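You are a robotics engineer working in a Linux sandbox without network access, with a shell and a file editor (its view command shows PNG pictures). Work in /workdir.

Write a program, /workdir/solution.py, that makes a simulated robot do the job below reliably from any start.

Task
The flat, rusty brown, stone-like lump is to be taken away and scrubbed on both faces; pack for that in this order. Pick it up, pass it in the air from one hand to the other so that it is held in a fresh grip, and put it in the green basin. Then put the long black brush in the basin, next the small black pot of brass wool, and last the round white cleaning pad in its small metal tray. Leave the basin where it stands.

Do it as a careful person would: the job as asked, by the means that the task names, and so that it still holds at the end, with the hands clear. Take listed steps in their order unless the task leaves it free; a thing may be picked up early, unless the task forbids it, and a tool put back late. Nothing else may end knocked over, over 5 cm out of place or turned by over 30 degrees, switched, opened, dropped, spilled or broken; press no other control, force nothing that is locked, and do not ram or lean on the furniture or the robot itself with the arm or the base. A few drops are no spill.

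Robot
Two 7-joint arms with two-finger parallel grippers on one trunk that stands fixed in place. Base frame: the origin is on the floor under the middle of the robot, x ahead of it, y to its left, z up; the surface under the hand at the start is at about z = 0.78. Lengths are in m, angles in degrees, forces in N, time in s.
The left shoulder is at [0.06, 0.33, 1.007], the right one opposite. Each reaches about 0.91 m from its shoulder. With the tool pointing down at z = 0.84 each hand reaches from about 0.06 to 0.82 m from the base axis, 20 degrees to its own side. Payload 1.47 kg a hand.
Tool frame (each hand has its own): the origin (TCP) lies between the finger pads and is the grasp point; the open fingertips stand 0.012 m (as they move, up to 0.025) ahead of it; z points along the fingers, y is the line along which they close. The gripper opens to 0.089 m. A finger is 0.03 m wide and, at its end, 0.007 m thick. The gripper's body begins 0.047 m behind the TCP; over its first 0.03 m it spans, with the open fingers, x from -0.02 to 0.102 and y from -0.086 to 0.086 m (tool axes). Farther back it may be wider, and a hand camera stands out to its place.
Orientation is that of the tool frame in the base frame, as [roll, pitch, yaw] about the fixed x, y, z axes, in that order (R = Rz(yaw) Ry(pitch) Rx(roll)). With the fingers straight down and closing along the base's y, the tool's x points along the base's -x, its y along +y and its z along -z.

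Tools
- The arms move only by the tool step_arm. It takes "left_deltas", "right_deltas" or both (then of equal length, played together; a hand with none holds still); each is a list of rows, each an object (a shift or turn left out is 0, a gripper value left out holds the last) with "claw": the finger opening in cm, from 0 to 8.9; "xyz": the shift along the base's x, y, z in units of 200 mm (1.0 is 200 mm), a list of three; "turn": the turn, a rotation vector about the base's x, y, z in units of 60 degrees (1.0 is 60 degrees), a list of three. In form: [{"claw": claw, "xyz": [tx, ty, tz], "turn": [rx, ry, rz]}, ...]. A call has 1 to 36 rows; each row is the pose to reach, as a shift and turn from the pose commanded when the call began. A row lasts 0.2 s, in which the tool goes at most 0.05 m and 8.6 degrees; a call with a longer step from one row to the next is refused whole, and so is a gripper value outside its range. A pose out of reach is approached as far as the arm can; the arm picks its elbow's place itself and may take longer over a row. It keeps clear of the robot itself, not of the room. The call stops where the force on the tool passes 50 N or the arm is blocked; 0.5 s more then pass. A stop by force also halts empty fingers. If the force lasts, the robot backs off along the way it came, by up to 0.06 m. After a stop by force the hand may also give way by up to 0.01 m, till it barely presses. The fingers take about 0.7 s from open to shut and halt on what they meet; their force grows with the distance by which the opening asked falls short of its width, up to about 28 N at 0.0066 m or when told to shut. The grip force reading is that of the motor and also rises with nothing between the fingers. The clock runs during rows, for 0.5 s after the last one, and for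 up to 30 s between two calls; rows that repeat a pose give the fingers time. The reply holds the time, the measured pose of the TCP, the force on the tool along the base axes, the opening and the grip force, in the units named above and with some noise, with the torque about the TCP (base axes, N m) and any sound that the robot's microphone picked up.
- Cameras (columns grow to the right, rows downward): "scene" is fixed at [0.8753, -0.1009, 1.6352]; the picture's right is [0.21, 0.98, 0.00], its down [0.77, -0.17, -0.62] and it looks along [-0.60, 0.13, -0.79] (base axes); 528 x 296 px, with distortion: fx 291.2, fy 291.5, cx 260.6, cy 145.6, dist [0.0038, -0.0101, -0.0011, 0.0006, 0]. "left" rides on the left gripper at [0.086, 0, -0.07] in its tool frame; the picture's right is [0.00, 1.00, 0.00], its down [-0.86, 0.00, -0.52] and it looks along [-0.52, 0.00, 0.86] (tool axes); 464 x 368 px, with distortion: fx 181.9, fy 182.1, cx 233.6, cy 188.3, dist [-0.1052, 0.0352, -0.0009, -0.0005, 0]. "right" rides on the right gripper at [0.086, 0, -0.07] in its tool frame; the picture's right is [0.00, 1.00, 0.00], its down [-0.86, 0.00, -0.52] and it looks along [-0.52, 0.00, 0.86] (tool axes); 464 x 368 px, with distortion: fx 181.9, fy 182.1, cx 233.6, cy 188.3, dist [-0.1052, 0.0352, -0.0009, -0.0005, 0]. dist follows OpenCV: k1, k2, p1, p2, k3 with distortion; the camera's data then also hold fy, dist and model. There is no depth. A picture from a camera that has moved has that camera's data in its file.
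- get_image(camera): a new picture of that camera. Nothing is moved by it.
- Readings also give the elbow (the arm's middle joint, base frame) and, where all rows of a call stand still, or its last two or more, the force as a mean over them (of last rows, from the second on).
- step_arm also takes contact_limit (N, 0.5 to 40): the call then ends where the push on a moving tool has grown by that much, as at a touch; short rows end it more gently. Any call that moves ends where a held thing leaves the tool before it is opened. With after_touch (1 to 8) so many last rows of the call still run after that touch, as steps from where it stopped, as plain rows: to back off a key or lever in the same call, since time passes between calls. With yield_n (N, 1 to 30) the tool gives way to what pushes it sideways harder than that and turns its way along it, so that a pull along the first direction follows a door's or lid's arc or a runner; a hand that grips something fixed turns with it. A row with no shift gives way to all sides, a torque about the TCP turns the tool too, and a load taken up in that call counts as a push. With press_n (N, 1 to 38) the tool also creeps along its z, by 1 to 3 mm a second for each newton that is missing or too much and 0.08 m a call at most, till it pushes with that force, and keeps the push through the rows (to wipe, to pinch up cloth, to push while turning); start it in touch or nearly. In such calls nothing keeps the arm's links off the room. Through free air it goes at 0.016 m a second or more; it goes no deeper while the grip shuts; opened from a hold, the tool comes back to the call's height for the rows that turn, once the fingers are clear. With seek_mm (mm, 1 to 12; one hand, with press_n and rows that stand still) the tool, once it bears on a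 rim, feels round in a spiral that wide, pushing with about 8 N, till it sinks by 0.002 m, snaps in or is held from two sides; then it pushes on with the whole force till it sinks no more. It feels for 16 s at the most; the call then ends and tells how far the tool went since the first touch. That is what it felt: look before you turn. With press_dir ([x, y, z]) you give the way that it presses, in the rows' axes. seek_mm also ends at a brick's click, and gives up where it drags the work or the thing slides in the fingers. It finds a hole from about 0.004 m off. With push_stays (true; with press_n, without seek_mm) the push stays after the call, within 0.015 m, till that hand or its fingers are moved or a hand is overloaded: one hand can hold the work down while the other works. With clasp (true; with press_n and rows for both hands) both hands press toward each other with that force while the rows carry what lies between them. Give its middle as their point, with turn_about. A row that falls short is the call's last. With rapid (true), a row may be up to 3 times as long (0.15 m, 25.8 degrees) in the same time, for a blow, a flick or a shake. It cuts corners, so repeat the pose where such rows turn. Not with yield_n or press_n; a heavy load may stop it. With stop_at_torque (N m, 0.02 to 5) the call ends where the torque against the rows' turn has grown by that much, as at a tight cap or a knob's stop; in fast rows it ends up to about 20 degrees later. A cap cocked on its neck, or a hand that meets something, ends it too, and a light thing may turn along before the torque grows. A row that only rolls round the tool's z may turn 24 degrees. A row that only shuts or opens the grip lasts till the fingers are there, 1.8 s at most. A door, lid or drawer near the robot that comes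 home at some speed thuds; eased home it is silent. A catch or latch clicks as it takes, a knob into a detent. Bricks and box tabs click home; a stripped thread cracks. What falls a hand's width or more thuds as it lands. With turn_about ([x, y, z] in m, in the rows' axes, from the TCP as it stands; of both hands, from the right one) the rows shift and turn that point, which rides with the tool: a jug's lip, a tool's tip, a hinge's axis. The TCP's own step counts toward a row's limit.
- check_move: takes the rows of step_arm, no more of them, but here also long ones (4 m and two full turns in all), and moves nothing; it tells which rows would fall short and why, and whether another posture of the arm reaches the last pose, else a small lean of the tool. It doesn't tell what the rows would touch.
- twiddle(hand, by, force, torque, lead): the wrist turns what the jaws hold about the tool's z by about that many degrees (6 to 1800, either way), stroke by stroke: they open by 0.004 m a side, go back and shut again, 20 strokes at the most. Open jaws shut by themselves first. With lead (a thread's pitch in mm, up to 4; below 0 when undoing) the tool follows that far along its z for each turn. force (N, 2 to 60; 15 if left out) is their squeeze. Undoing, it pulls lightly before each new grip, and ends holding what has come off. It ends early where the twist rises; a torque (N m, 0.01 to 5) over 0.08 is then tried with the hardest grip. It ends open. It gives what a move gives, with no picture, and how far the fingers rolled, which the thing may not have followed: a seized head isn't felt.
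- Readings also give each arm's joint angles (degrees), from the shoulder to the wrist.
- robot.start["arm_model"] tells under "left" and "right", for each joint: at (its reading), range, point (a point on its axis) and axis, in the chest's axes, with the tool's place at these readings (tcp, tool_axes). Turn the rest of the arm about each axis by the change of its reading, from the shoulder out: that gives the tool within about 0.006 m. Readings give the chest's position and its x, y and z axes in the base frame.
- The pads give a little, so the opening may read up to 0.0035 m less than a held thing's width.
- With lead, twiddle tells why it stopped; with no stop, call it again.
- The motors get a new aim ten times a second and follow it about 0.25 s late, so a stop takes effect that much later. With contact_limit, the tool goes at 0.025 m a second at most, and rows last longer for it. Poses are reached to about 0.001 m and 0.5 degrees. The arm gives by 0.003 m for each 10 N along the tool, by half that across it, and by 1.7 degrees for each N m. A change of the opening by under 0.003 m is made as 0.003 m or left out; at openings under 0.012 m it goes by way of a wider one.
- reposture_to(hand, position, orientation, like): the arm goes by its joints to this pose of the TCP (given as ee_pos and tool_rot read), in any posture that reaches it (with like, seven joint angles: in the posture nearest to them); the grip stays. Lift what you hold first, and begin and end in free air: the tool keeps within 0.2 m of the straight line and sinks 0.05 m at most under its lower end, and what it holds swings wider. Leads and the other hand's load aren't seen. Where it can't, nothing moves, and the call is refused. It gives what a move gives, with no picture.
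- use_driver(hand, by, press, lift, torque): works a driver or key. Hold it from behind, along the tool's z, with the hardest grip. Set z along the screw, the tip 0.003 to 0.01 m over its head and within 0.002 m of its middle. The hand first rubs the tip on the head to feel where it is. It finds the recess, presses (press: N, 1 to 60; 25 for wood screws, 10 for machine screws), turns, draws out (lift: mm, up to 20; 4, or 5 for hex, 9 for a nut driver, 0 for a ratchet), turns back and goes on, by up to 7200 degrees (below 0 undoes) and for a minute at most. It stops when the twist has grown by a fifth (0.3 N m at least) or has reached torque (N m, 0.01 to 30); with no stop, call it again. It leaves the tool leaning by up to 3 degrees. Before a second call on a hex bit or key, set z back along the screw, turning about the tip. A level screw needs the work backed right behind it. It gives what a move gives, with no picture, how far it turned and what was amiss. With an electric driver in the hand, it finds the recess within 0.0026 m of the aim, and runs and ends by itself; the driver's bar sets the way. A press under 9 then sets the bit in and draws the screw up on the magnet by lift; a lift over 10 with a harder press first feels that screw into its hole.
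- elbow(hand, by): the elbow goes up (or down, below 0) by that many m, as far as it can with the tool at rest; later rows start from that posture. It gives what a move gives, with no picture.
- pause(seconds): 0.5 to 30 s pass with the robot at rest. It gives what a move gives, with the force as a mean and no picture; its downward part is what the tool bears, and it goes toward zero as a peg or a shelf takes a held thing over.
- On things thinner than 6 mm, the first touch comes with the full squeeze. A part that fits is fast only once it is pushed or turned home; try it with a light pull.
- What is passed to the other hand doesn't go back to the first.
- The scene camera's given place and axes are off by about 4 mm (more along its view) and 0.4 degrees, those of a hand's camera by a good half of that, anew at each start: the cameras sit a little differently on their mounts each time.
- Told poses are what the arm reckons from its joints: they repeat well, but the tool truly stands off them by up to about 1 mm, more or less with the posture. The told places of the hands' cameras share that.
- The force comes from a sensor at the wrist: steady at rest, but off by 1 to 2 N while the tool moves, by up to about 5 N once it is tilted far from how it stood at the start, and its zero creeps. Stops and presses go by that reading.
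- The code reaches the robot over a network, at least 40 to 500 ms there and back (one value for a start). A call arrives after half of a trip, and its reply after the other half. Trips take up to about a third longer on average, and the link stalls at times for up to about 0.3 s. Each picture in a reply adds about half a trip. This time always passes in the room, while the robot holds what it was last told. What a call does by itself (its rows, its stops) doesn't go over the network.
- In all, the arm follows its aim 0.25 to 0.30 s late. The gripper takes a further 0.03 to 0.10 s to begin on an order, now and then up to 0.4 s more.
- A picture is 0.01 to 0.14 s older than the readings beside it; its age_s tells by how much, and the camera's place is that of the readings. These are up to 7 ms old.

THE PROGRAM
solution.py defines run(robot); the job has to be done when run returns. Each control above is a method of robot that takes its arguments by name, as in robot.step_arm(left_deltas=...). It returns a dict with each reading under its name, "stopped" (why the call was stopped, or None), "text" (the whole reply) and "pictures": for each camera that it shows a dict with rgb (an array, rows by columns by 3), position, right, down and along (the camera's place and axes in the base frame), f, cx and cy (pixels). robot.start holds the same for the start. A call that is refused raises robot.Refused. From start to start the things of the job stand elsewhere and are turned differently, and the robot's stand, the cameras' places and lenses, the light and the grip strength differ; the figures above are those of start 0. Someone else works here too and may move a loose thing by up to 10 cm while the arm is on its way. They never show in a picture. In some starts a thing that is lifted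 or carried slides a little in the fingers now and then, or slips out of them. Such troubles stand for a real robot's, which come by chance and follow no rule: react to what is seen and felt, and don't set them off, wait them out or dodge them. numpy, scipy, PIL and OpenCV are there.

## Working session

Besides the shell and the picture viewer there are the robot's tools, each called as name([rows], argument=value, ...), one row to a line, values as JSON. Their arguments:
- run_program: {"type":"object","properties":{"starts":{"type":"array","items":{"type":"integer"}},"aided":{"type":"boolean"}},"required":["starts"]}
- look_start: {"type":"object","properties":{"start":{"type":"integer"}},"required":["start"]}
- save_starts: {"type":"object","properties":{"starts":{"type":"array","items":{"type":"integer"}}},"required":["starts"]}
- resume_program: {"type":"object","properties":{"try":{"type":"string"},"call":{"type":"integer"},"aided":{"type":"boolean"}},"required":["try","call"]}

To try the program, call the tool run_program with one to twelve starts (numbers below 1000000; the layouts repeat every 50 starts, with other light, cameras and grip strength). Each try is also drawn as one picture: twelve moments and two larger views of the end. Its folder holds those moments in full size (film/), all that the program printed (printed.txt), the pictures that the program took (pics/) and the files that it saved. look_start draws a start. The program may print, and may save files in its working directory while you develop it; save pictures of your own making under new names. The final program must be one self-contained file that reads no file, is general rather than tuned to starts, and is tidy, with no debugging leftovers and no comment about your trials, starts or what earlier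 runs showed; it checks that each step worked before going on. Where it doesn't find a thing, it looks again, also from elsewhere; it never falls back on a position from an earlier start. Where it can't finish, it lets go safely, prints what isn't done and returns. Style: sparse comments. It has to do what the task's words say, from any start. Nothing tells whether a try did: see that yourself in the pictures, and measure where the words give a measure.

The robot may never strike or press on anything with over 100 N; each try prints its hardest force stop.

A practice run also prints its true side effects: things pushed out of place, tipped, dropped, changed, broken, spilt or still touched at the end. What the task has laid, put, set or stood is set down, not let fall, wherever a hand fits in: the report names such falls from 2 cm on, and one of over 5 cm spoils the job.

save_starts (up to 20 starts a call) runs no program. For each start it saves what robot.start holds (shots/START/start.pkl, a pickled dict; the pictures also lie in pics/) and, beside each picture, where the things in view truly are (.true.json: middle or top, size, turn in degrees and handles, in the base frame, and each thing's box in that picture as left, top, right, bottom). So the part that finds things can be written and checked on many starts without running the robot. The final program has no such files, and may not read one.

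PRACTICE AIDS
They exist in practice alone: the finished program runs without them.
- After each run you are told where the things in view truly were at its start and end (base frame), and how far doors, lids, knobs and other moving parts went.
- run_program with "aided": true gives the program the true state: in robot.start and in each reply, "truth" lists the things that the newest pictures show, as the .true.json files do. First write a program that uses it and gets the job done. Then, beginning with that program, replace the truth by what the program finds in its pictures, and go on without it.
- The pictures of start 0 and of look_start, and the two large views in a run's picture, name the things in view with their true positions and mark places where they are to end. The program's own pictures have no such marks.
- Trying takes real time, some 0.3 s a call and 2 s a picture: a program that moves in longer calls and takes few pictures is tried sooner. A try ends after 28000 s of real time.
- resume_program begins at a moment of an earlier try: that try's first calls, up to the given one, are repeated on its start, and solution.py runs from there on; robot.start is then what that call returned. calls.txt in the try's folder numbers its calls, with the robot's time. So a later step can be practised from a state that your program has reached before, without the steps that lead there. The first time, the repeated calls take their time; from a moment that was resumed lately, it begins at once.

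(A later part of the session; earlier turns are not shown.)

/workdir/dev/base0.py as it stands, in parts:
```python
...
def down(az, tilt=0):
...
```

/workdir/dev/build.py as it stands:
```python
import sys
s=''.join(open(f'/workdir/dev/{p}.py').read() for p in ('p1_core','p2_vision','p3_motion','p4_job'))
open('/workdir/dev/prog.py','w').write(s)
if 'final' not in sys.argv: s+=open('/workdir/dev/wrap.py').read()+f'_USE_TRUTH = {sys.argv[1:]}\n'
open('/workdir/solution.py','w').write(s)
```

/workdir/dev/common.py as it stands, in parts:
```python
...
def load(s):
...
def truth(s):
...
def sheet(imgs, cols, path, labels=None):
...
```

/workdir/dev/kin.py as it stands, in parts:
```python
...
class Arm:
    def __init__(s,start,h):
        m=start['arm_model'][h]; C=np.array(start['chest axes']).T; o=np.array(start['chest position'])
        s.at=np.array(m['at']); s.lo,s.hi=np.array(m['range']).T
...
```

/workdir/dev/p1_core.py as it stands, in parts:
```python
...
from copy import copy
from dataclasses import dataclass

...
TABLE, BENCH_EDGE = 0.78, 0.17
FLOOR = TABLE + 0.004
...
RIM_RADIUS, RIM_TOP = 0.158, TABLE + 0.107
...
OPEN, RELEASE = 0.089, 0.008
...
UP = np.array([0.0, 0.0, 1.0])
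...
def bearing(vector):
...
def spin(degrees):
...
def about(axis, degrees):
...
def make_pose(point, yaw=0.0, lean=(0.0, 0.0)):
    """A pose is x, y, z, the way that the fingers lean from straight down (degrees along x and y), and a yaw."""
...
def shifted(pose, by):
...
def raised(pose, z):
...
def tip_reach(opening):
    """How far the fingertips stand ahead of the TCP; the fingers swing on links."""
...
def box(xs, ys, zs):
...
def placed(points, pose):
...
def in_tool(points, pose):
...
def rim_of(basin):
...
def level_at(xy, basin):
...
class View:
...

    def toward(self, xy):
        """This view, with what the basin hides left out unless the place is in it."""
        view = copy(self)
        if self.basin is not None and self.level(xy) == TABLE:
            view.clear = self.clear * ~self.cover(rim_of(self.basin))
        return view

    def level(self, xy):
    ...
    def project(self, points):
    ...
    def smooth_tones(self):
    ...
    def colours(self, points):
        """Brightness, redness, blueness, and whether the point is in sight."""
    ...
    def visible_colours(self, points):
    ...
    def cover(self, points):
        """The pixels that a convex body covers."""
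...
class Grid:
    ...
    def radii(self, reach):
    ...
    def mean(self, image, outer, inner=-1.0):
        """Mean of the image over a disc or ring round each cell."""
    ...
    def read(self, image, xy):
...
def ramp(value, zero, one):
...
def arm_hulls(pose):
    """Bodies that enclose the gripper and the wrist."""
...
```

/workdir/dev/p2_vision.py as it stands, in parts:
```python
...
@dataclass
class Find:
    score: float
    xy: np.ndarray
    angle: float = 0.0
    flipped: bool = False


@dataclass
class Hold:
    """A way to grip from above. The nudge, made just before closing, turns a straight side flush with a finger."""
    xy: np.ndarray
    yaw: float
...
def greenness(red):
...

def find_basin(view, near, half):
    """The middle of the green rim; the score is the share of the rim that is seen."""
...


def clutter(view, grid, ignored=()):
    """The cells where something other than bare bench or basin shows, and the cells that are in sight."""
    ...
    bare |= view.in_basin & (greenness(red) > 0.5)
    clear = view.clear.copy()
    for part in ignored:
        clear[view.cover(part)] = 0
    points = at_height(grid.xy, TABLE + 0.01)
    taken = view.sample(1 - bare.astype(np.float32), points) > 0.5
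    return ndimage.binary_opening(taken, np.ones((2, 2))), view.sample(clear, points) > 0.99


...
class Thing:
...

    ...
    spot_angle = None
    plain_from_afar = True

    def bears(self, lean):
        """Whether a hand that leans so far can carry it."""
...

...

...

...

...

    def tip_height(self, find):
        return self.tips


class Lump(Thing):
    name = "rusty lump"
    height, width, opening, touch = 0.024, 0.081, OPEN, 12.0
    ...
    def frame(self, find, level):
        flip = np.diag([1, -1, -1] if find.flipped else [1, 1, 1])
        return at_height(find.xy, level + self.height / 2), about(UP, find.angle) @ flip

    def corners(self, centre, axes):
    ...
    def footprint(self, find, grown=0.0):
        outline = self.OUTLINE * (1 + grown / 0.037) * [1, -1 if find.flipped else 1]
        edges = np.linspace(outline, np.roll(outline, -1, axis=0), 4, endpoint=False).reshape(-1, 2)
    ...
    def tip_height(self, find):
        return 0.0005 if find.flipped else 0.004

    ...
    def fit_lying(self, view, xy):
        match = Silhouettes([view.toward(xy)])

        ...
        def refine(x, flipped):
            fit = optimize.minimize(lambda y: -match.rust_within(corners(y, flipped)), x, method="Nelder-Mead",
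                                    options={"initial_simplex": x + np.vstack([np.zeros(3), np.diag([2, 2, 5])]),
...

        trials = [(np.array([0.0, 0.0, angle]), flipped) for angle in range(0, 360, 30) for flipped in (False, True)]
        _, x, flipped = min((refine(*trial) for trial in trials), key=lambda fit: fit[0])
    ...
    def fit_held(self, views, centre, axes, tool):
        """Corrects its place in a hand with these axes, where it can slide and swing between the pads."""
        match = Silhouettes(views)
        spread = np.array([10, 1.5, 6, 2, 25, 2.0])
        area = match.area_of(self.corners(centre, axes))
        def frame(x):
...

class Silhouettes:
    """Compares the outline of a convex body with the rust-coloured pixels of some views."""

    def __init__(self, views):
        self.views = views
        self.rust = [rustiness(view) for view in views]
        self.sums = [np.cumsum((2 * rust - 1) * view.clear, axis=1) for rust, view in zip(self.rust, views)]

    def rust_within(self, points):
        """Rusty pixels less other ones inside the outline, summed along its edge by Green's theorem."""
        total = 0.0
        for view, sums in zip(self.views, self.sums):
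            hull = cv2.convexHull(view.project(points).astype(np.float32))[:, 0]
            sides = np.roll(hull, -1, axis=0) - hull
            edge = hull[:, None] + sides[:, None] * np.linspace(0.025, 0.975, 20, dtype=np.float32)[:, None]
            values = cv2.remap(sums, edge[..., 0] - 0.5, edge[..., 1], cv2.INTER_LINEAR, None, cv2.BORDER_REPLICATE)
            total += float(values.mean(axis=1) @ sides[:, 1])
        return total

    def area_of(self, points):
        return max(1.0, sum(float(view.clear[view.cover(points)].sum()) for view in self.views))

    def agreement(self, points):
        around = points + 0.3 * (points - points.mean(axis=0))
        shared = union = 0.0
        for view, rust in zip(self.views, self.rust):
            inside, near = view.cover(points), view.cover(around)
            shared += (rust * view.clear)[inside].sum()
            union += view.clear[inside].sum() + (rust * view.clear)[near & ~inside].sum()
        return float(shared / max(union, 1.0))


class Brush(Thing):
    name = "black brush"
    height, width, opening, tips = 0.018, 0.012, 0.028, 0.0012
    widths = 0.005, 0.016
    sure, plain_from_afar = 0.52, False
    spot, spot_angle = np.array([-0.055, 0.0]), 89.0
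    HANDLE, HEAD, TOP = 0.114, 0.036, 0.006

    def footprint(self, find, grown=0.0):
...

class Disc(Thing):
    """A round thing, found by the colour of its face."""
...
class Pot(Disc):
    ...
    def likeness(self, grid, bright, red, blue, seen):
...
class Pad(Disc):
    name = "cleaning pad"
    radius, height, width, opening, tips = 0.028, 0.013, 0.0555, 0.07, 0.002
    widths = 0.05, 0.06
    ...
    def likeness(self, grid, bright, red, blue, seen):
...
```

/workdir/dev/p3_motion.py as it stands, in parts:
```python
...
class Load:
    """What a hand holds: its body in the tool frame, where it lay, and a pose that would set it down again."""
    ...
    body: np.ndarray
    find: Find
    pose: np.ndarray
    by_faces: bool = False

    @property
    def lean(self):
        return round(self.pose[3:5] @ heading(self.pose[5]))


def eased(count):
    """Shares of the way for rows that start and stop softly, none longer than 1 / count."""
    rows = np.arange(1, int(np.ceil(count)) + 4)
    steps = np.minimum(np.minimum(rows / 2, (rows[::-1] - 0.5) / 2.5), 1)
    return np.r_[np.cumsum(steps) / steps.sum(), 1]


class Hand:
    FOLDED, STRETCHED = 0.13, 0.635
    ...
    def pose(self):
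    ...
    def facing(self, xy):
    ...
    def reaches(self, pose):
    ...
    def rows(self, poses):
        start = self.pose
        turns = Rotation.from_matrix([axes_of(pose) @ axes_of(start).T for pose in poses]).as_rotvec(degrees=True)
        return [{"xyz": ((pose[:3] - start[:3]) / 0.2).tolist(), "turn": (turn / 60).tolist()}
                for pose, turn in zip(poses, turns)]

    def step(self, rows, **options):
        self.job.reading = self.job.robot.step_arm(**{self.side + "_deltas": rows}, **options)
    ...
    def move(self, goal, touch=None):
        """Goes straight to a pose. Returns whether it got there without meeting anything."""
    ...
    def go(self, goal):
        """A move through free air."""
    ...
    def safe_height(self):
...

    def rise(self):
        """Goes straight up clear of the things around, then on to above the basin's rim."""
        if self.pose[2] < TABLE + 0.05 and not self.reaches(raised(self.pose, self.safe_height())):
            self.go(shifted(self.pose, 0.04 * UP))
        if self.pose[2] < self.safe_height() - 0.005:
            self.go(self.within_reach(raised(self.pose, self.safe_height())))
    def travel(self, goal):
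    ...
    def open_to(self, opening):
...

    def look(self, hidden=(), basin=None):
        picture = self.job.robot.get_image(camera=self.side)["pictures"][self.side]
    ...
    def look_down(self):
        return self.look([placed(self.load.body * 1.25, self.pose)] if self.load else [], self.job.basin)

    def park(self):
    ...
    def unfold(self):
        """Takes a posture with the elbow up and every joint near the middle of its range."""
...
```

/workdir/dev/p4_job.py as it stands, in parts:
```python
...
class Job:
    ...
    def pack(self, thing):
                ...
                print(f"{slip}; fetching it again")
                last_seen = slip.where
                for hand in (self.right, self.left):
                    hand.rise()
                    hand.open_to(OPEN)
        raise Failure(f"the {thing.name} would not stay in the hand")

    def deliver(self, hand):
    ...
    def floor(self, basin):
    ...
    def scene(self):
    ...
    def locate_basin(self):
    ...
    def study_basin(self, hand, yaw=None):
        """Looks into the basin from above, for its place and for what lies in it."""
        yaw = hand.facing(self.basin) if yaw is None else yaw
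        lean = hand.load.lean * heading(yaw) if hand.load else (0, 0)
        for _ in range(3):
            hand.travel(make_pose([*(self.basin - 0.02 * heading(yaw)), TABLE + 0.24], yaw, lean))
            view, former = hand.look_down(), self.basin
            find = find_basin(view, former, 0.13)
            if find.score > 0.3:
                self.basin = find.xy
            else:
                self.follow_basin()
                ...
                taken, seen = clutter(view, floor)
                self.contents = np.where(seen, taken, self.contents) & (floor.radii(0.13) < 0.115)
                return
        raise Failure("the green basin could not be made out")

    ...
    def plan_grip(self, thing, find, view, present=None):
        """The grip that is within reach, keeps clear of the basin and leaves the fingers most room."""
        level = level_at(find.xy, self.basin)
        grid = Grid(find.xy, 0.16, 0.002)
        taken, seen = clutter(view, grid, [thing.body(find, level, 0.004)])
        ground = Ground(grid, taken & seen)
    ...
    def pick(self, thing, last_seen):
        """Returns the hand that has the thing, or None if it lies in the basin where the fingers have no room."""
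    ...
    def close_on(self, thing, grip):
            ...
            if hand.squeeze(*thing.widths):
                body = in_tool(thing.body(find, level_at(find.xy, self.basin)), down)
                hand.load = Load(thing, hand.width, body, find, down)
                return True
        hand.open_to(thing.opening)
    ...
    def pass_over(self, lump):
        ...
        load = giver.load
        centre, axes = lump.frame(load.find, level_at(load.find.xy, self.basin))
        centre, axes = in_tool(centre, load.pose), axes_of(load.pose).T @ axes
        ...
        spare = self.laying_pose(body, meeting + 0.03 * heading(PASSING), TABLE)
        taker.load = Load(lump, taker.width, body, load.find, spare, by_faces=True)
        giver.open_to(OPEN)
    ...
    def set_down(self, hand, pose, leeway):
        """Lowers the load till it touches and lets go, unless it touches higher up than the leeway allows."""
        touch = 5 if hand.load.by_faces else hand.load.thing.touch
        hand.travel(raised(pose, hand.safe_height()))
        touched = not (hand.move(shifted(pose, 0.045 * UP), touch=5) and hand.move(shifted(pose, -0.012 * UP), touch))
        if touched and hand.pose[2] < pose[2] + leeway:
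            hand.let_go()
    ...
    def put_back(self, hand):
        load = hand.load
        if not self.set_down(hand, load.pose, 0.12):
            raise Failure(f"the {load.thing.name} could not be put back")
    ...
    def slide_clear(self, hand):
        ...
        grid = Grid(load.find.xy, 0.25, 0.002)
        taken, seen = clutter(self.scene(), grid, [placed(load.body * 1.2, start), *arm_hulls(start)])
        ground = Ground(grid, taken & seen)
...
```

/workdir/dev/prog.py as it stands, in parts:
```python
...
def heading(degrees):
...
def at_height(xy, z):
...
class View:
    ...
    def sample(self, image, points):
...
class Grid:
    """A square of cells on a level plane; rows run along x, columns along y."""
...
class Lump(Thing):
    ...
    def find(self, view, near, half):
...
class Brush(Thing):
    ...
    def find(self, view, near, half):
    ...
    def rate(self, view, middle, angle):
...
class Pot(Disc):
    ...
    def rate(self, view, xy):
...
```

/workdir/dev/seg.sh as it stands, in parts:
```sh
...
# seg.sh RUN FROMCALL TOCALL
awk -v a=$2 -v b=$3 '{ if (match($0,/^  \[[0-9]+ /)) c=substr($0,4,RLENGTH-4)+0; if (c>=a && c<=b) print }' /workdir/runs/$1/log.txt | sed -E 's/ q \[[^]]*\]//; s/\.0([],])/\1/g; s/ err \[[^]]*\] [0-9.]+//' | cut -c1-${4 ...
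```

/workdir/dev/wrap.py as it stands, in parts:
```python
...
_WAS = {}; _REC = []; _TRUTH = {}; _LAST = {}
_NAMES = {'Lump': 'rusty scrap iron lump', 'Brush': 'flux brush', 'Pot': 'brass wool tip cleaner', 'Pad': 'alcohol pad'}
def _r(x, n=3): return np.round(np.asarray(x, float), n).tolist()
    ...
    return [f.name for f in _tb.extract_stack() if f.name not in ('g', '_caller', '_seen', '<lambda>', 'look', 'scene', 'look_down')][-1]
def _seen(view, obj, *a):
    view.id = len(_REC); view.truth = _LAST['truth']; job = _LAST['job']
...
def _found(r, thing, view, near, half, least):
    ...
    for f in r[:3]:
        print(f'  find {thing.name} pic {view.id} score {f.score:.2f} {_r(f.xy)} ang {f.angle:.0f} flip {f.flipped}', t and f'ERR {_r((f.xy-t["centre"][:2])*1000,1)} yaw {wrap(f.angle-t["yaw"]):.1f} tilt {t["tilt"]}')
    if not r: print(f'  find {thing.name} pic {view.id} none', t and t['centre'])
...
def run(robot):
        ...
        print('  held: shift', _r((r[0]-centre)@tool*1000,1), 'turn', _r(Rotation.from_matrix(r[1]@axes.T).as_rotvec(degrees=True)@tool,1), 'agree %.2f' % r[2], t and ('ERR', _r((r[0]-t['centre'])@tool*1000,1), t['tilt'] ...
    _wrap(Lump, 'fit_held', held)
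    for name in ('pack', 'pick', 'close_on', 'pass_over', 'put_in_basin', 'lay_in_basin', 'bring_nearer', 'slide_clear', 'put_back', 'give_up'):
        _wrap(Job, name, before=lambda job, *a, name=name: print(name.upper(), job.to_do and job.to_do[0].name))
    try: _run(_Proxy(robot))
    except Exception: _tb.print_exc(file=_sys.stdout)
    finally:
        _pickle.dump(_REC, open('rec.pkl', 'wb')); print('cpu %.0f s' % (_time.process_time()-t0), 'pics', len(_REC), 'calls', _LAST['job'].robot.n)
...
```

```bash
cd /workdir/dev; python - <<'E'
from rec import *
V=recs('020_start107')
out=[]
for v in V:
    if v.meta['by'] in('close_on','look_closely') and len(out)<8:
        g=Grid([0.605,0.085],0.06,0.0004)
        im=v.sample(v.rgb,at_height(g.xy,0.803)).clip(0,255).astype('u1').copy()
        for k in range(-5,6):
            c=150+k*25; im[c,::5]=(255,0,0); im[::5,c]=(255,0,0)
        out.append(im); print(v.id,v.meta['cam'],v.position.round(3))
sheet(out,4,'/workdir/view/a.png')
E
```

```text
3 left [0.622 0.004 1.006]
4 left [0.624 0.002 0.916]
5 right [0.594 0.162 1.004]
6 right [0.608 0.177 0.915]
7 left [0.62  0.006 1.005]
8 left [0.623 0.001 0.916]
9 left [0.612 0.173 1.005]
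10 left [0.61  0.177 0.916]
```

View /workdir/view/a.png

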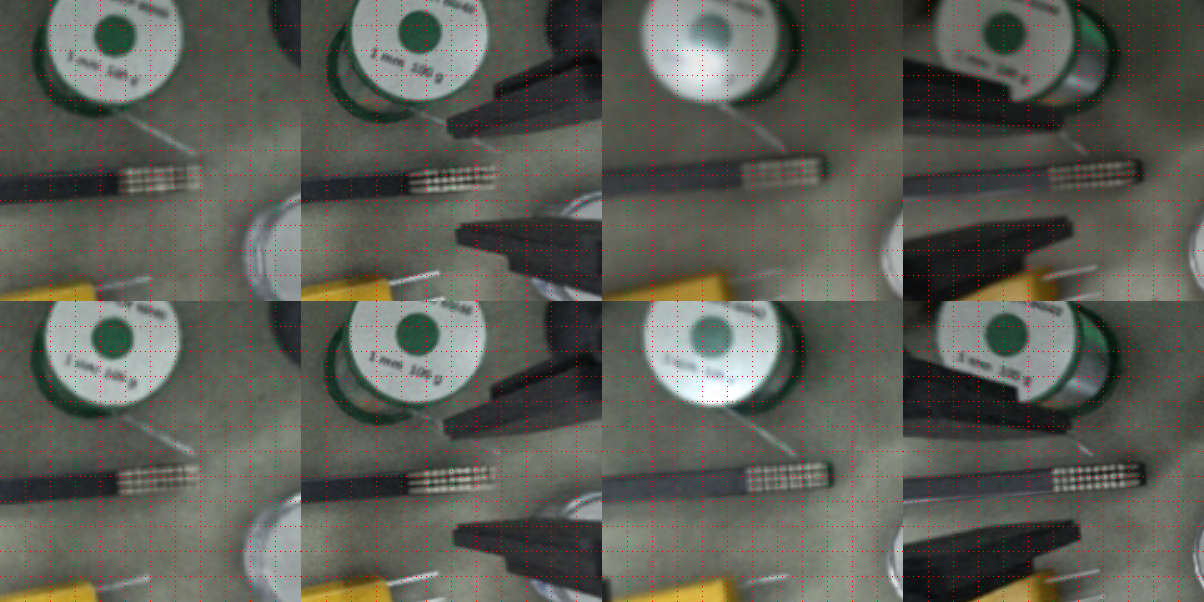

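```bash
cd /workdir/dev; grep -E "close_on" -A1 runs 2>/dev/null; grep -hE "pic [0-9]+ (left|right) close_on" -A1 ../runs/020_start*/log.txt | grep find | cut -c1-130 | head -14; python - <<'E'
from rec import *
V=recs('020_start107')
for i in (4,8):
    v=V[i]; t=v.truth['flux brush']
    for f in Brush().find(v,np.array(t['centre'][:2]),0.04)[:3]: print(i,f, getattr(f,'dbg',None) and np.round(f.dbg,2))
    f=Brush().rate(v,np.array(t['centre'][:2])-0.018*heading(t['yaw']),t['yaw']); print('true',f,np.round(getattr(f,'dbg',0),2))
st=load(0)
for j in st['arm_model']['left']['joints'] if 'joints' in st['arm_model']['left'] else st['arm_model']['left'].items(): print(j if not isinstance(j,dict) else (j['range']))
v=V[4]; w=recs('021_start105')[16]
sheet([(v.rgb*(0.5+0.5*v.clear[...,None])).astype('u1'),w.rgb.astype('u1')],2,'/workdir/view/a.png')
E
```

```text
  find black brush pic 4 none [0.645, 0.002, 0.789]
  find black brush pic 7 none [0.645, 0.002, 0.789]
  find black brush pic 9 none [0.645, 0.002, 0.789]
  find black brush pic 11 none [0.645, 0.002, 0.789]
  find black brush pic 13 score 0.41 [0.642, 0.009] ang 93 flip False ERR [-2.7, 6.7] yaw -0.4 tilt 0
  find black brush pic 16 score 0.60 [0.641, 0.004] ang 92 flip False ERR [-2.6, 6.8] yaw 0.2 tilt 0
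  find black brush pic 5 none [0.333, -0.141, 0.789]
  find black brush pic 7 none [0.333, -0.141, 0.789]
  find black brush pic 9 score 0.83 [0.327, -0.142] ang 188 flip False ERR [-6.4, -1.1] yaw -0.6 tilt 0
  find black brush pic 16 none [0.336, -0.196, 0.789]
  find black brush pic 19 none [0.336, -0.196, 0.789]
  find black brush pic 21 score 0.59 [0.331, -0.198] ang 197 flip False ERR [-5.0, -2.2] yaw 1.3 tilt 0
  find black brush pic 4 none [0.62, 0.035, 0.789]
  find black brush pic 6 score 0.43 [0.619, 0.04] ang 94 flip False ERR [-1.4, 5.0] yaw 0.2 tilt 0
4 Find(score=0.07623098880965967, xy=array([0.61960347, 0.05190779]), angle=np.float64(94.5519905090332), flipped=False) [0.77 1.   1.   1.   1.   0.11 0.89 0.06]
4 Find(score=0.0, xy=array([0.70654101, 0.15584017]), angle=np.float64(87.35086739063263), flipped=False) None
4 Find(score=0.055322298640485684, xy=array([0.62203995, 0.026421  ]), angle=np.float64(277.3141326904297), flipped=False) [0.6  1.   0.44 1.   1.   0.47 0.45 0.18]
true Find(score=0.02991640424093009, xy=array([0.6188839 , 0.05096102]), angle=94.0, flipped=False) [0.84 1.   1.   1.   1.   0.04 0.81 0.07]
8 Find(score=0.1712500347006564, xy=array([0.61946351, 0.05290657]), angle=np.float64(94.4827880859375), flipped=False) [0.85 1.   1.   1.   1.   0.23 0.88 0.06]
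8 Find(score=0.0, xy=array([0.71229759, 0.15526906]), angle=np.float64(79.8596396446228), flipped=False) None
8 Find(score=0.1058960836261951, xy=array([0.62205465, 0.02543746]), angle=np.float64(277.32650836277753), flipped=False) [0.8  1.   0.41 1.   1.   0.72 0.45 0.17]
true Find(score=0.08293633713064788, xy=array([0.61923268, 0.0459732 ]), angle=94.0, flipped=False) [0.95 1.   1.   1.   1.   0.09 1.   0.1 ]
('at', [85.73, -38.7, -46.61, 115.09, -27.02, 93.39, -135.45])
('range', [[-175.0, 175.0], [-116.0, 118.0], [-175.0, 175.0], [-3.0, 181.0], [-175.0, 175.0], [-95.0, 178.0], [-175.0, 175.0]])
('point', [[0.06, 0.33, 0.0], [0.06, 0.33, 0.0], [0.0464, 0.5127, 0.2287], [0.0865, 0.4874, 0.2512], [0.3523, 0.2758, 0.34], [0.3523, 0.2758, 0.34], [0.4064, 0.2226, 0.2429]])
('axis', [[0.0, 0.0, -1.0], [0.9972, 0.0744, 0.0], [0.0465, -0.6235, -0.7805], [0.6429, 0.6167, -0.4543], [-0.7122, 0.6996, -0.0581], [0.7008, 0.7134, -0.0009], [0.0013, -0.0001, 1.0]])
('slides', [False, False, False, False, False, False, False])
('tcp', [0.4062, 0.2226, 0.0931])
('tool_axes', [[-1.0, -0.0011, 0.0013], [-0.0011, 1.0, 0.0001], [-0.0013, 0.0001, -1.0]])
```

View /workdir/view/a.png

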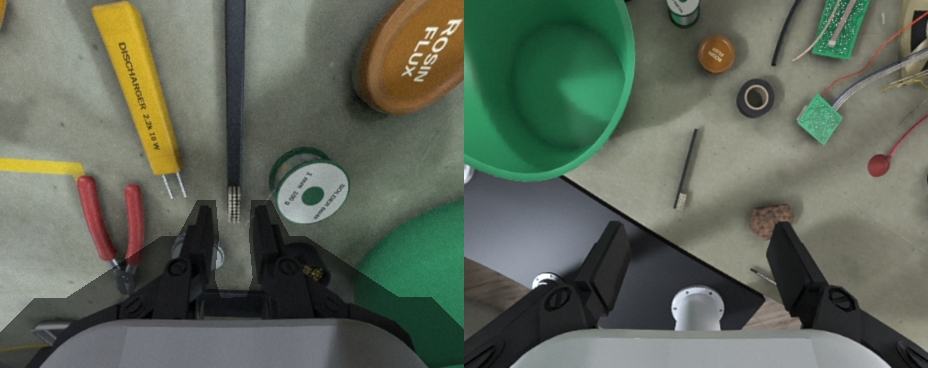

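```bash
cd /workdir/dev; mkdir -p bak1; cp p?_*.py bak1/; python - <<'E'
import re
s=open('p2_vision.py').read()
s=s.replace('''class Find:
    score: float
    xy: np.ndarray
    angle: float = 0.0
    flipped: bool = False
''','''class Find:
    """Where a thing lies. Roll is its turn about its own length; 180 is upside down."""
    score: float
    xy: np.ndarray
    angle: float = 0.0
    roll: float = 0.0

    @property
    def axes(self):
        return about(UP, self.angle) @ about([1, 0, 0], self.roll)
''')
s=s.replace('''        flip = np.diag([1, -1, -1] if find.flipped else [1, 1, 1])
        return at_height(find.xy, level + self.height / 2), about(UP, find.angle) @ flip
''','''        return at_height(find.xy, level + self.height / 2), find.axes
''')
s=s.replace('[1, -1 if find.flipped else 1]','[1, -1 if find.roll else 1]').replace('0.0005 if find.flipped else','0.0005 if find.roll else')
s=s.replace('flipped) for angle in range(0, 360, 30) for flipped in (False, True)','roll) for angle in range(0, 360, 30) for roll in (0, 180)').replace('flipped','roll')
s=s.replace('Silhouettes([view.toward(xy)])','Silhouettes([view.toward(xy)], rustiness)').replace('Silhouettes(views)\n','Silhouettes(views, rustiness)\n').replace('rust_within','within')
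a=s.index('class Silhouettes'); b=s.index('class Disc')
new='''class Silhouettes:
    """Compares the outline of a convex body with the pixels of some views that have its colour."""

    def __init__(self, views, likeness):
        self.views = views
        self.masks = [likeness(view) for view in views]
        self.sums = [np.cumsum((2 * mask - 1) * view.clear, axis=1) for mask, view in zip(self.masks, views)]

    def within(self, points):
        """Fitting pixels less other ones inside the outline, summed along its edge by Green's theorem."""
        total = 0.0
        for view, sums in zip(self.views, self.sums):
            hull = cv2.convexHull(view.project(points).astype(np.float32))[:, 0]
            sides = np.roll(hull, -1, axis=0) - hull
            edge = hull[:, None] + sides[:, None] * np.linspace(0.025, 0.975, 20, dtype=np.float32)[:, None]
            values = cv2.remap(sums, edge[..., 0] - 0.5, edge[..., 1], cv2.INTER_LINEAR, None, cv2.BORDER_REPLICATE)
            total += float(values.mean(axis=1) @ sides[:, 1])
        return total

    def area_of(self, points):
        return max(1.0, sum(float(view.clear[view.cover(points)].sum()) for view in self.views))

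    def agreement(self, points):
        around = points + 0.3 * (points - points.mean(axis=0))
        shared = union = 0.0
        for view, mask in zip(self.views, self.masks):
            inside, near = view.cover(points), view.cover(around)
            shared += (mask * view.clear)[inside].sum()
            union += view.clear[inside].sum() + (mask * view.clear)[near & ~inside].sum()
        return float(shared / max(union, 1.0))


class Brush(Thing):
    name = "black brush"
    height, width, opening, tips = 0.018, 0.012, 0.022, 0.0008
    widths = 0.003, 0.016
    sure, plain_from_afar = 0.52, False
    headroom = 0.1
    spot, spot_angle = np.array([-0.055, 0.0]), 89.0
    LENGTH, HEAD = 0.15, 0.036
    # For each roll: the handle's width and height, and how far aside of it the bristles stand.
    LYING = {0: (0.012, 0.006, 0.0), 90: (0.006, 0.012, -0.009), -90: (0.006, 0.012, 0.009), 180: (0.012, 0.012, None)}
    # Places along it with their costs. The flat handle gives little hold, so the pads best take in some bristles.
    GRIPS = (0.036, 0.0), (-0.03, 1.0), (-0.042, 1.1), (0.018, 1.2), (-0.018, 1.3), (-0.054, 1.5), (0.0, 1.8)

    def footprint(self, find, grown=0.0):
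        along = np.linspace(-self.LENGTH / 2 - grown, self.LENGTH / 2 + grown, 16)
        return find.xy + box(along, [-0.006 - grown, 0.006 + grown], [0])[:, :2] @ spin(find.angle).T

    def holds(self, find):
        """The longer end points toward the hand's camera where the wrist allows."""
        return [Hold(find.xy + offset * heading(find.angle), find.angle + 180 * (offset > 0) + turn, cost + turn / 200)
                for offset, cost in self.GRIPS if offset < 0.02 or abs(find.roll) != 90 for turn in (0, 180)]

    def review(self, load, view, pose):
        """Notes how far it has slid between the pads and swung down, from its outline against the basin."""
        width, top, _ = self.LYING[load.find.roll]
        way = heading(load.pose[5])
        if (load.find.xy - load.pose[:2]) @ way < 0.01:
            return
        handle = box([-self.LENGTH / 2, self.LENGTH / 2], [-width / 2, width / 2], [0, top])
        handle = handle @ about(UP, load.pose[5]).T + at_height(load.find.xy, load.level)
        pivot = np.array([0, 0, tip_reach(width)])
        match = Silhouettes([view], not_basin)
        area = match.area_of(placed(in_tool(handle, load.pose), pose))

        def fit(trial):
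            slide, swing = trial
            points = (in_tool(handle + np.r_[slide * way, 0], load.pose) - pivot) @ about([0, 1, 0], swing) + pivot
            return match.within(placed(points, pose)) / area - 0.5 * abs(slide) - abs(swing) / 2000

        slide, load.swing = max(box(np.arange(-8, 9) * 0.004, np.arange(-30, 91, 5), [0])[:, :2], key=fit)
        load.body = in_tool(self.body(replace(load.find, xy=load.find.xy + slide * way), load.level), load.pose)

    def find(self, view, near, half):
        """Searches for the straight black handle, then for the end that bears the bristles."""
        grid = Grid(near, half + 0.08, 0.002)
        bright, _, _, seen = view.colours(at_height(grid.xy, TABLE + 0.006))
        around = cv2.morphologyEx(bright, cv2.MORPH_CLOSE, (grid.radii(0.014) < 0.0145).astype(np.uint8))
        dark = (ramp(around - bright, 0.1, 0.4) * seen).astype(np.float32)
        angles, cells, scores = np.arange(0, 180, 5), Grid([0, 0], 0.08, grid.cell).xy, []
        bare = (self.LENGTH - self.HEAD) / 2
        for angle in angles:
            along, across = np.abs(np.moveaxis(cells @ spin(angle), -1, 0))
            bar = (along < bare) & (across < 0.005)
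            border = (along < bare) & (abs(across - 0.012) < 0.003)
            ends = (abs(along - bare - 0.012) < 0.007) & (across < 0.008)
            kernel = bar / bar.sum() - 0.5 * border / border.sum() - 0.5 * ends / ends.sum()
            scores.append(cv2.filter2D(dark, -1, kernel.astype(np.float32)))
        best = np.argmax(scores, axis=0)
        peaks = grid.peaks(np.max(scores, axis=0), 0.05, 0.25, most=10)
        return [self.fit(view, grid.xy[index], angles[best[index]]) for _, index in peaks]

    def strip(self, view, origin, angle, along, across, height):
        """Colours at these distances along (rows) and across (columns) a line."""
        points = origin + box(along, across, [0])[:, :2].reshape(len(along), -1, 2) @ spin(angle).T
        return view.visible_colours(at_height(points, view.level(origin) + height))

    def fit(self, view, middle, angle):
        def misfit(x, width, top):
            bright = self.strip(view, middle + x[0] * across, angle + x[1], np.linspace(-0.045, 0.045, 24),
                                np.outer([-1, 1], width / 2 + np.array([0.002, -0.002])).ravel(), top)[0]
            return -np.tanh(2 * (bright[:, ::2] - bright[:, 1::2]).filled(0.1)).mean()

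        across, finds = heading(angle + 90) / 1000, []
        for roll in self.LYING if self.has_fallen else [0]:
            shift, turn = optimize.minimize(misfit, [0, 0], self.LYING[roll][:2], "Nelder-Mead",
                                            options={"initial_simplex": [[0, 0], [2, 0], [0, 2]], "xatol": 0.1}).x
            finds += [self.rate(view, middle + shift * across, angle + turn + end, roll) for end in (0, 180)]
        return max(finds, key=lambda find: find.score)

    def end(self, view, origin, angle, along, width, top):
        """Where the dark handle begins on a line, and how sharply."""
        core = self.strip(view, origin, angle, along, [-width / 4, 0, width / 4], top)[0].mean(axis=1)
        drop = ((core[:-8] + core[2:-6] - core[6:-2] - core[8:]) / 2).filled(0)
        return origin + along[drop.argmax() + 4] * heading(angle), ramp(drop.max(), 0.05, 0.25)

    def rate(self, view, middle, angle, roll):
        """How well the picture fits a brush that lies along this line, with its head toward this angle."""
        width, top, aside = self.LYING[roll]
        across = np.linspace(-0.013, 0.013, 27)
        tail, sharp = self.end(view, middle, angle, np.arange(-0.1 if roll else -0.09, -0.025, 0.001), width, top)
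        find = Find(0.0, tail + self.LENGTH / 2 * heading(angle), angle, roll)
        bright, red, blue = self.strip(view, tail, angle, np.linspace(0.006, 0.102, 17), across, top)
        head, cream, _ = self.strip(view, tail, angle, np.linspace(0.121, 0.147, 14), across + (aside or 0), 0.013)
        if min(bright[:, 6:21].count(), head[:, 6:21].count()) < 70:
            return find
        black = bright[:, 10:17].min(axis=1)
        flank = np.ma.array([bright[:, :4].max(axis=1), bright[:, -4:].max(axis=1)]).mean(axis=0)
        dark = ramp((flank[:, None] - bright) / np.maximum(flank - black, 0.2)[:, None], 0.35, 0.65)
        excess, centre = dark.sum(axis=1) / 1000 - width, (dark * across).sum(axis=1) / np.maximum(dark.sum(axis=1), 1)
        bend = np.ma.median(np.abs(centre - np.ma.median(centre)))
        marks = [sharp, ramp(excess, -0.004, -0.0012).mean() ** 2, ramp(excess, 0.009, 0.005).mean(),
                 ramp(bend, 0.0016, 0.0007), ramp(np.ma.median(flank - black), 0.15, 0.4),
                 ramp((blue - red)[:, 11:16].mean(), 0.02, 0.1)]
        if roll:
            marks.append(self.end(view, tail, angle + 180, np.arange(-0.014, 0.014, 0.001) - self.LENGTH, width, top)[1])
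        tufts = np.abs(head[:, 7:20] - (head[:, 3:16] + head[:, 11:24]) / 2).mean(axis=1)
        warmth, pallor = cream[:, 9:18].mean(axis=1), head[:, 9:18].mean(axis=1) - np.ma.median(black)
        warmer = warmth - np.ma.median(cream[:, [0, 1, 2, -3, -2, -1]], axis=1)
        bristly = (ramp(warmer, 0.0, 0.012) * ramp(warmth, 0.09, 0.06) * ramp(pallor, 0.1, 0.3)).mean()
        bristly = ramp(bristly, 0.2, 0.8) * ramp(np.ma.median(tufts), 0.015, 0.045)
        marks.append(0.7 if aside is None else 0.45 + 0.55 * bristly)
        find.score = float(np.prod([np.ma.filled(mark, 0.5) for mark in marks]))
        find.dbg = [float(np.ma.filled(m, -1)) for m in (*marks, np.ma.median(tufts))]
        return find


'''
s=s[:a]+new+s[b:]
s=s.replace('''def find_basin(''','''def not_basin(view):
    return np.where(view.in_basin, 1 - greenness(view.smooth_tones()[1]), 0.5).astype(np.float32)


def find_basin(''')
s=s.replace('''    plain_from_afar = True

''','''    plain_from_afar, has_fallen = True, False

''')
s=s.replace('''    def tip_height(self, find):
        return self.tips
''','''    def tip_height(self, find):
        return self.tips

    def review(self, load, view, pose):
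        """Corrects the load by a picture of it in the hand, where that matters."""
''')
s=s.replace("radius, height, width, opening, tips = 0.028, 0.013, 0.0555, 0.07, 0.002","radius, height, width, opening, tips = 0.028, 0.013, 0.0555, 0.07, 0.001")
open('p2_vision.py','w').write(s)

s=open('p1_core.py').read()
s=s.replace('from dataclasses import dataclass','from dataclasses import dataclass, replace')
open('p1_core.py','w').write(s)

s=open('p3_motion.py').read()
s=s.replace('''    find: Find
    pose: np.ndarray
    by_faces: bool = False

    @property
    def lean(self):
        return round(self.pose[3:5] @ heading(self.pose[5]))
''','''    find: Find
    level: float
    pose: np.ndarray
    by_faces: bool = False
    swing: float = 0.0

    @property
    def lean(self):
        return round(self.pose[3:5] @ heading(self.pose[5]))

    def way_down(self, pose):
        """Poses that lead to this one, round the far end of the load if that has swung down."""
        way = heading(pose[5])
        length = ((placed(self.body, pose) - pose[:3])[:, :2] @ way).max()
        arc = [heading(swing) for swing in np.arange(self.swing, 10, -15)]
        return [shifted(pose, [*(length * (1 - c) * way), length * s + 0.004]) for c, s in arc] + [pose]
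''')
s=s.replace('''        if self.pose[2] < TABLE + 0.05 and not self.reaches(raised(self.pose, self.safe_height())):
            self.go(shifted(self.pose, 0.04 * UP))
''','''        start = self.pose
        if start[2] < TABLE + 0.05:
            clear = self.clear_of_rim(start)
            if clear is not start or not self.reaches(raised(start, self.safe_height())):
                self.go(shifted(clear, 0.04 * UP))
''')
s=s.replace('''    def rise(self):
        """Goes straight up clear of the things around, then on to above the basin's rim."""''','''    def clear_of_rim(self, pose):
        """The pose, moved outward if the load would lie under the basin's flaring wall."""
        if not self.load or level_at(pose[:2], self.job.basin) == FLOOR:
            return pose
        nearest = min(placed(self.load.body, pose)[:, :2] - self.job.basin, key=np.linalg.norm)
        overhang = RIM_RADIUS + 0.005 - np.linalg.norm(nearest)
        return shifted(pose, [*(overhang * heading(bearing(nearest))), 0]) if overhang > 0 else pose

    def rise(self):
        """Goes up clear of the things around, then on to above the basin's rim."""''')
open('p3_motion.py','w').write(s)

s=open('p4_job.py').read()
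s=s.replace('''                last_seen = slip.where
''','''                last_seen, thing.has_fallen = slip.where, True
''')
s=s.replace('''[*(self.basin - 0.02 * heading(yaw)), TABLE + 0.24], yaw, lean))''','''[*(self.basin - 0.02 * heading(yaw)), height], yaw, lean))''')
s=s.replace('''        lean = hand.load.lean * heading(yaw) if hand.load else (0, 0)
''','''        lean = hand.load.lean * heading(yaw) if hand.load else (0, 0)
        height = max(TABLE + 0.24, hand.safe_height())
''')
s=s.replace('''                self.contents = np.where(seen, taken, self.contents) & (floor.radii(0.13) < 0.115)
                return
''','''                self.contents = np.where(seen, taken, self.contents) & (floor.radii(0.13) < 0.115)
                return
''')
s=s.replace('''                body = in_tool(thing.body(find, level_at(find.xy, self.basin)), down)
                hand.load = Load(thing, hand.width, body, find, down)
''','''                level = level_at(find.xy, self.basin)
                hand.load = Load(thing, hand.width, in_tool(thing.body(find, level), down), find, level, down)
''')
s=s.replace('lump.frame(load.find, level_at(load.find.xy, self.basin))','lump.frame(load.find, load.level)')
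s=s.replace('Load(lump, taker.width, body, load.find, spare, by_faces=True)','Load(lump, taker.width, body, load.find, TABLE, spare, by_faces=True)')
s=s.replace('''        hand.travel(raised(pose, hand.safe_height()))
        touched = not (hand.move(shifted(pose, 0.045 * UP), touch=5) and hand.move(shifted(pose, -0.012 * UP), touch))
''','''        way = hand.load.way_down(pose)
        hand.travel(raised(way[0], hand.safe_height()))
        way = [shifted(way[0], 0.045 * UP), *way[:-1], shifted(pose, -0.012 * UP)]
        touched = not all(hand.move(stage, touch if stage is way[-1] else 5) for stage in way)
''')
s=s.replace('self.set_down(hand, load.pose, 0.12)','self.set_down(hand, hand.clear_of_rim(load.pose), 0.12)')
open('p4_job.py','w').write(s)

s=open('p3_motion.py').read()
s=s.replace('''    def look(self, hidden=(), basin=None):''','''    def look(self, hidden=(), basin=None):''')
s=s.replace('''        return self.look([placed(self.load.body * 1.25, self.pose)] if self.load else [], self.job.basin)
''','''        return self.look(basin=self.job.basin)

    def beyond_load(self, view):
        return view.without([placed(self.load.body * 1.25, self.pose)] if self.load else [])
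''')
open('p3_motion.py','w').write(s)

s=open('p1_core.py').read()
s=s.replace('''    def toward(self, xy):
        """This view, with what the basin hides left out unless the place is in it."""
        view = copy(self)
        if self.basin is not None and self.level(xy) == TABLE:
            view.clear = self.clear * ~self.cover(rim_of(self.basin))
        return view
''','''    def without(self, bodies):
        """This view, with what these convex bodies cover left out."""
        view = copy(self)
        for body in bodies:
            view.clear = view.clear * ~self.cover(body)
        return view

    def toward(self, xy):
        """This view, with what the basin hides left out unless the place is in it."""
        return self.without([rim_of(self.basin)] if self.basin is not None and self.level(xy) == TABLE else [])
''')
open('p1_core.py','w').write(s)
s=open('p2_vision.py').read()
s=s.replace('def clutter(view, grid, ignored=()):','def clutter(view, grid):').replace('''    clear = view.clear.copy()
    for part in ignored:
        clear[view.cover(part)] = 0
''','').replace('view.sample(clear, points) > 0.99','view.sample(view.clear, points) > 0.99')
open('p2_vision.py','w').write(s)
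s=open('p4_job.py').read()
s=s.replace('clutter(view, grid, [thing.body(find, level, 0.004)])','clutter(view.without([thing.body(find, level, 0.004)]), grid)')
s=s.replace('clutter(self.scene(), grid, [placed(load.body * 1.2, start), *arm_hulls(start)])','clutter(self.scene().without([placed(load.body * 1.2, start), *arm_hulls(start)]), grid)')
s=s.replace('''            hand.open_to(OPEN)
        return hand.look_down()
''','''            hand.open_to(OPEN)
        return hand.beyond_load(hand.look_down())
''')
s=s.replace('''            view, former = hand.look_down(), self.basin
''','''            view, former = hand.look_down(), self.basin
            if hand.load:
                hand.load.thing.review(hand.load, view, hand.pose)
            view = hand.beyond_load(view)
''')
open('p4_job.py','w').write(s)
s=open('wrap.py').read()
s=s.replace('flip {f.flipped}','roll {f.roll}')
s=s.replace("    _wrap(Lump, 'fit_held', held)\n","""    _wrap(Lump, 'fit_held', held)
    def reviewed(r, b, load, view, pose):
        t = view.truth.get(_NAMES['Brush'])
        print('  review: swing', load.swing, 'middle', _r(load.body.mean(axis=0)*1000,0), t and ('TRUE', _r(in_tool(np.array(t['centre']), pose)*1000,0), t['tilt']))
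    _wrap(Brush, 'review', reviewed)
""")
open('wrap.py','w').write(s)
E
cat > x_drop.py <<'E'

def _exp(self):
    self.right.unfold(); self.left.unfold(); self.locate_basin()
    rng = np.random.default_rng(int(self.left.tint[0] * 1e6) % 1000)
    thing = Brush(); self.to_do = [thing]; where = None
    for k in range(6):
        self.missed = []
        hand = self.pick(thing, where)
        if not hand: break
        if k % 2 == 0:
            self.study_basin(hand)
        xy = [rng.uniform(0.3, 0.42), rng.uniform(-0.3, -0.12)] if k != 4 else self.basin
        yaw = hand.facing(np.array(xy)) + rng.uniform(-60, 60)
        hand.travel(make_pose([*xy, TABLE + 0.2], yaw))
        roll = [45, -45, 55, -55, 30, 0][k]
        hand.go(make_pose([*xy, TABLE + (rng.uniform(0.1, 0.2) if k != 4 else 0.2)], yaw, roll * heading(yaw + 90)))
        hand.open_to(OPEN); self.robot.pause(seconds=1)
        hand.travel(make_pose([*xy, TABLE + 0.2], yaw))
        thing.has_fallen = True; where = np.array(xy)
Job.work = _exp
E
python build.py; cat x_drop.py >> ../solution.py; python -c "import prog"
```

```text
(no output)
```

run_program(starts=[201,207,213], aided=true)

```text
start 201: the program ran to its end; ended at 13 s after 5 calls; force stops 0; side effects: none; picture: runs/022_start201/film.png
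truly, at the start (base frame, m): rusty scrap iron lump middle [0.38, -0.234, 0.792], turned -173.0 degrees; basin top [0.34, 0.13, 0.784], turned 90.0 degrees; flux brush middle [0.62, -0.015, 0.789], turned 94.0 degrees; brass wool tip cleaner middle [0.54, 0.13, 0.795], turned 90.0 degrees; alcohol pad middle [0.649, 0.125, 0.787], turned -25.0 degrees; basin middle [0.34, 0.13, 0.833], turned 90.0 degrees; insulating tape middle [0.5, -0.165, 0.789], turned 90.0 degrees; lid middle [0.52, -0.07, 0.798], turned 90.0 degrees; rosin tin middle [0.52, -0.07, 0.79], turned 90.0 degrees; tube neck board middle [0.535, -0.281, 0.789], turned 90.0 degrees; solder reel middle [0.566, 0.027, 0.794], turned 70.0 degrees; soldering iron middle [0.573, 0.23, 0.825], turned -180.0 degrees; soldering station middle [0.544, 0.38, 0.83], turned 90.0 degrees; soldering iron stand middle [0.58, 0.23, 0.807], turned 90.0 degrees; thick cable offcut middle [0.678, -0.142, 0.784]
truly, at the end (base frame, m): rusty scrap iron lump middle [0.38, -0.234, 0.792], turned -173.0 degrees; basin top [0.34, 0.13, 0.784], turned 90.0 degrees; flux brush middle [0.62, -0.015, 0.789], turned 94.0 degrees; brass wool tip cleaner middle [0.54, 0.13, 0.795], turned 90.0 degrees; alcohol pad middle [0.649, 0.125, 0.787], turned -25.0 degrees; basin middle [0.34, 0.13, 0.833], turned 90.0 degrees; cross screwdriver middle [0.23, -0.45, 0.795], turned 90.0 degrees; solder reel middle [0.566, 0.027, 0.794], turned 70.0 degrees; soldering iron middle [0.573, 0.23, 0.825], turned -180.0 degrees; lid middle [0.52, -0.07, 0.798], turned 90.0 degrees; soldering iron stand middle [0.58, 0.23, 0.807], turned 90.0 degrees; rosin tin middle [0.52, -0.07, 0.79], turned 90.0 degrees; soldering station middle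 [0.544, 0.38, 0.83], turned 90.0 degrees; anode cap middle [0.545, -0.445, 0.787], turned 90.0 degrees; soldering station switch middle [0.611, 0.344, 0.814], turned to -12.0 degrees (shut -12.0, open 12.0); insulating tape middle [0.5, -0.165, 0.789], turned 90.0 degrees
truly, parts that move: temperature dial turns from 0 (shut) to 270 (open) degrees: 0 at the start, 0 to 0 on the way, 0 at the end; soldering station switch turns from -12 (shut) to 12 (open) degrees: -12 at the start, -12 to -12 on the way, -12 at the end
Traceback (most recent call last):
TypeError: _seen() got an unexpected keyword argument 'basin'
cpu 1 s pics 1 calls 5

start 207: the program ran to its end; ended at 11 s after 5 calls; force stops 0; side effects: none; picture: runs/022_start207/film.png
truly, at the start (base frame, m): rusty scrap iron lump middle [0.287, -0.108, 0.792], turned -60.0 degrees; basin top [0.34, 0.18, 0.784], turned 90.0 degrees; flux brush middle [0.62, 0.035, 0.789], turned 94.0 degrees; brass wool tip cleaner middle [0.54, 0.18, 0.795], turned 90.0 degrees; alcohol pad middle [0.649, 0.163, 0.787], turned 93.0 degrees; basin middle [0.34, 0.18, 0.833], turned 90.0 degrees; lid middle [0.52, -0.02, 0.798], turned 90.0 degrees; insulating tape middle [0.5, -0.115, 0.789], turned 90.0 degrees; rosin tin middle [0.52, -0.02, 0.79], turned 90.0 degrees; solder reel middle [0.566, 0.078, 0.794], turned 70.0 degrees; tube neck board middle [0.535, -0.231, 0.789], turned 90.0 degrees; soldering iron middle [0.573, 0.28, 0.825], turned -180.0 degrees
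truly, at the end (base frame, m): rusty scrap iron lump middle [0.287, -0.108, 0.792], turned -60.0 degrees; basin top [0.34, 0.18, 0.784], turned 90.0 degrees; flux brush middle [0.62, 0.035, 0.789], turned 94.0 degrees; brass wool tip cleaner middle [0.54, 0.18, 0.795], turned 90.0 degrees; alcohol pad middle [0.649, 0.163, 0.787], turned 93.0 degrees; basin middle [0.34, 0.18, 0.833], turned 90.0 degrees; cross screwdriver middle [0.23, -0.4, 0.795], turned 90.0 degrees; soldering iron middle [0.573, 0.28, 0.825], turned -180.0 degrees; solder reel middle [0.566, 0.078, 0.794], turned 70.0 degrees; soldering iron stand middle [0.58, 0.28, 0.807], turned 90.0 degrees; lid middle [0.52, -0.02, 0.798], turned 90.0 degrees; soldering station middle [0.544, 0.43, 0.83], turned 90.0 degrees; rosin tin middle [0.52, -0.02, 0.79], turned 90.0 degrees; anode cap middle [0.545, -0.395, 0.787], turned 90.0 degrees; soldering station switch middle [0.611, 0.394, 0.814], turned to -12.0 degrees (shut -12.0, open 12.0); degaussing lead middle [0.599, -0.506, 0.8]
truly, parts that move: temperature dial turns from 0 (shut) to 270 (open) degrees: 0 at the start, 0 to 0 on the way, 0 at the end; soldering station switch turns from -12 (shut) to 12 (open) degrees: -12 at the start, -12 to -12 on the way, -12 at the end
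Traceback (most recent call last):
TypeError: _seen() got an unexpected keyword argument 'basin'
cpu 1 s pics 1 calls 5

start 213: the program ran to its end; ended at 12 s after 5 calls; force stops 0; side effects: none; picture: runs/022_start213/film.png
truly, at the start (base frame, m): rusty scrap iron lump middle [0.394, -0.311, 0.792], turned -145.0 degrees; basin top [0.34, 0.13, 0.784], turned 90.0 degrees; flux brush middle [0.657, -0.11, 0.789], turned -174.0 degrees; brass wool tip cleaner middle [0.54, 0.13, 0.795], turned 90.0 degrees; alcohol pad middle [0.636, 0.128, 0.787], turned 9.0 degrees; basin middle [0.34, 0.13, 0.833], turned 90.0 degrees; soldering iron middle [0.573, 0.23, 0.825], turned -180.0 degrees; insulating tape middle [0.5, -0.165, 0.789], turned 90.0 degrees; soldering station middle [0.544, 0.38, 0.83], turned 90.0 degrees; solder reel middle [0.566, 0.028, 0.794], turned 70.0 degrees; lid middle [0.52, -0.07, 0.798], turned 90.0 degrees; soldering iron stand middle [0.58, 0.23, 0.807], turned 90.0 degrees
truly, at the end (base frame, m): rusty scrap iron lump middle [0.394, -0.311, 0.792], turned -145.0 degrees; basin top [0.34, 0.13, 0.784], turned 90.0 degrees; flux brush middle [0.657, -0.11, 0.789], turned -174.0 degrees; brass wool tip cleaner middle [0.54, 0.13, 0.795], turned 90.0 degrees; alcohol pad middle [0.636, 0.128, 0.787], turned 9.0 degrees; basin middle [0.34, 0.13, 0.833], turned 90.0 degrees; cross screwdriver middle [0.23, -0.45, 0.795], turned 90.0 degrees; soldering iron middle [0.573, 0.23, 0.825], turned -180.0 degrees; solder reel middle [0.566, 0.028, 0.794], turned 70.0 degrees; soldering iron stand middle [0.58, 0.23, 0.807], turned 90.0 degrees; soldering station middle [0.544, 0.38, 0.83], turned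 90.0 degrees; lid middle [0.52, -0.07, 0.798], turned 90.0 degrees; anode cap middle [0.545, -0.445, 0.787], turned 90.0 degrees; rosin tin middle [0.52, -0.07, 0.79], turned 90.0 degrees; degaussing lead middle [0.599, -0.556, 0.8]; tube screw middle [0.571, -0.682, 0.837], turned 99.0 degrees
truly, parts that move: temperature dial turns from 0 (shut) to 270 (open) degrees: 0 at the start, 0 to 0 on the way, 0 at the end; soldering station switch turns from -12 (shut) to 12 (open) degrees: -12 at the start, -12 to -12 on the way, -12 at the end
Traceback (most recent call last):
TypeError: _seen() got an unexpected keyword argument 'basin'
cpu 1 s pics 1 calls 5
```

```bash
cd /workdir; for d in runs/022_*; do echo == $d; grep -E "^PICK|find|squeeze|review|Stopped|Error|File|stopped in|grip" $d/log.txt | sed -E 's/ q \[[^]]*\]//; s/\.0([],])/\1/g; s/ err \[[^]]*\] [0-9.]+//; s/find black brush//' | cut -c1-130 | head -50; done
```

```text
== runs/022_start201
  File "solution.py", line 1507, in run
  File "solution.py", line 1410, in run
  File "solution.py", line 1517, in _exp
  File "solution.py", line 1063, in locate_basin
  File "solution.py", line 1458, in g
  File "solution.py", line 1084, in study_basin
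  File "solution.py", line 921, in look_down
  File "solution.py", line 1459, in g
TypeError: _seen() got an unexpected keyword argument 'basin'
== runs/022_start207
  File "solution.py", line 1507, in run
  File "solution.py", line 1410, in run
  File "solution.py", line 1517, in _exp
  File "solution.py", line 1063, in locate_basin
  File "solution.py", line 1458, in g
  File "solution.py", line 1084, in study_basin
  File "solution.py", line 921, in look_down
  File "solution.py", line 1459, in g
TypeError: _seen() got an unexpected keyword argument 'basin'
== runs/022_start213
  File "solution.py", line 1507, in run
  File "solution.py", line 1410, in run
  File "solution.py", line 1517, in _exp
  File "solution.py", line 1063, in locate_basin
  File "solution.py", line 1458, in g
  File "solution.py", line 1084, in study_basin
  File "solution.py", line 921, in look_down
  File "solution.py", line 1459, in g
TypeError: _seen() got an unexpected keyword argument 'basin'
```

```bash
cd /workdir/dev; sed -i 's/def _seen(view, obj, \*a):/def _seen(view, obj, *a, **k):/' wrap.py; python build.py; cat x_drop.py >> ../solution.py
```

```text
(no output)
```

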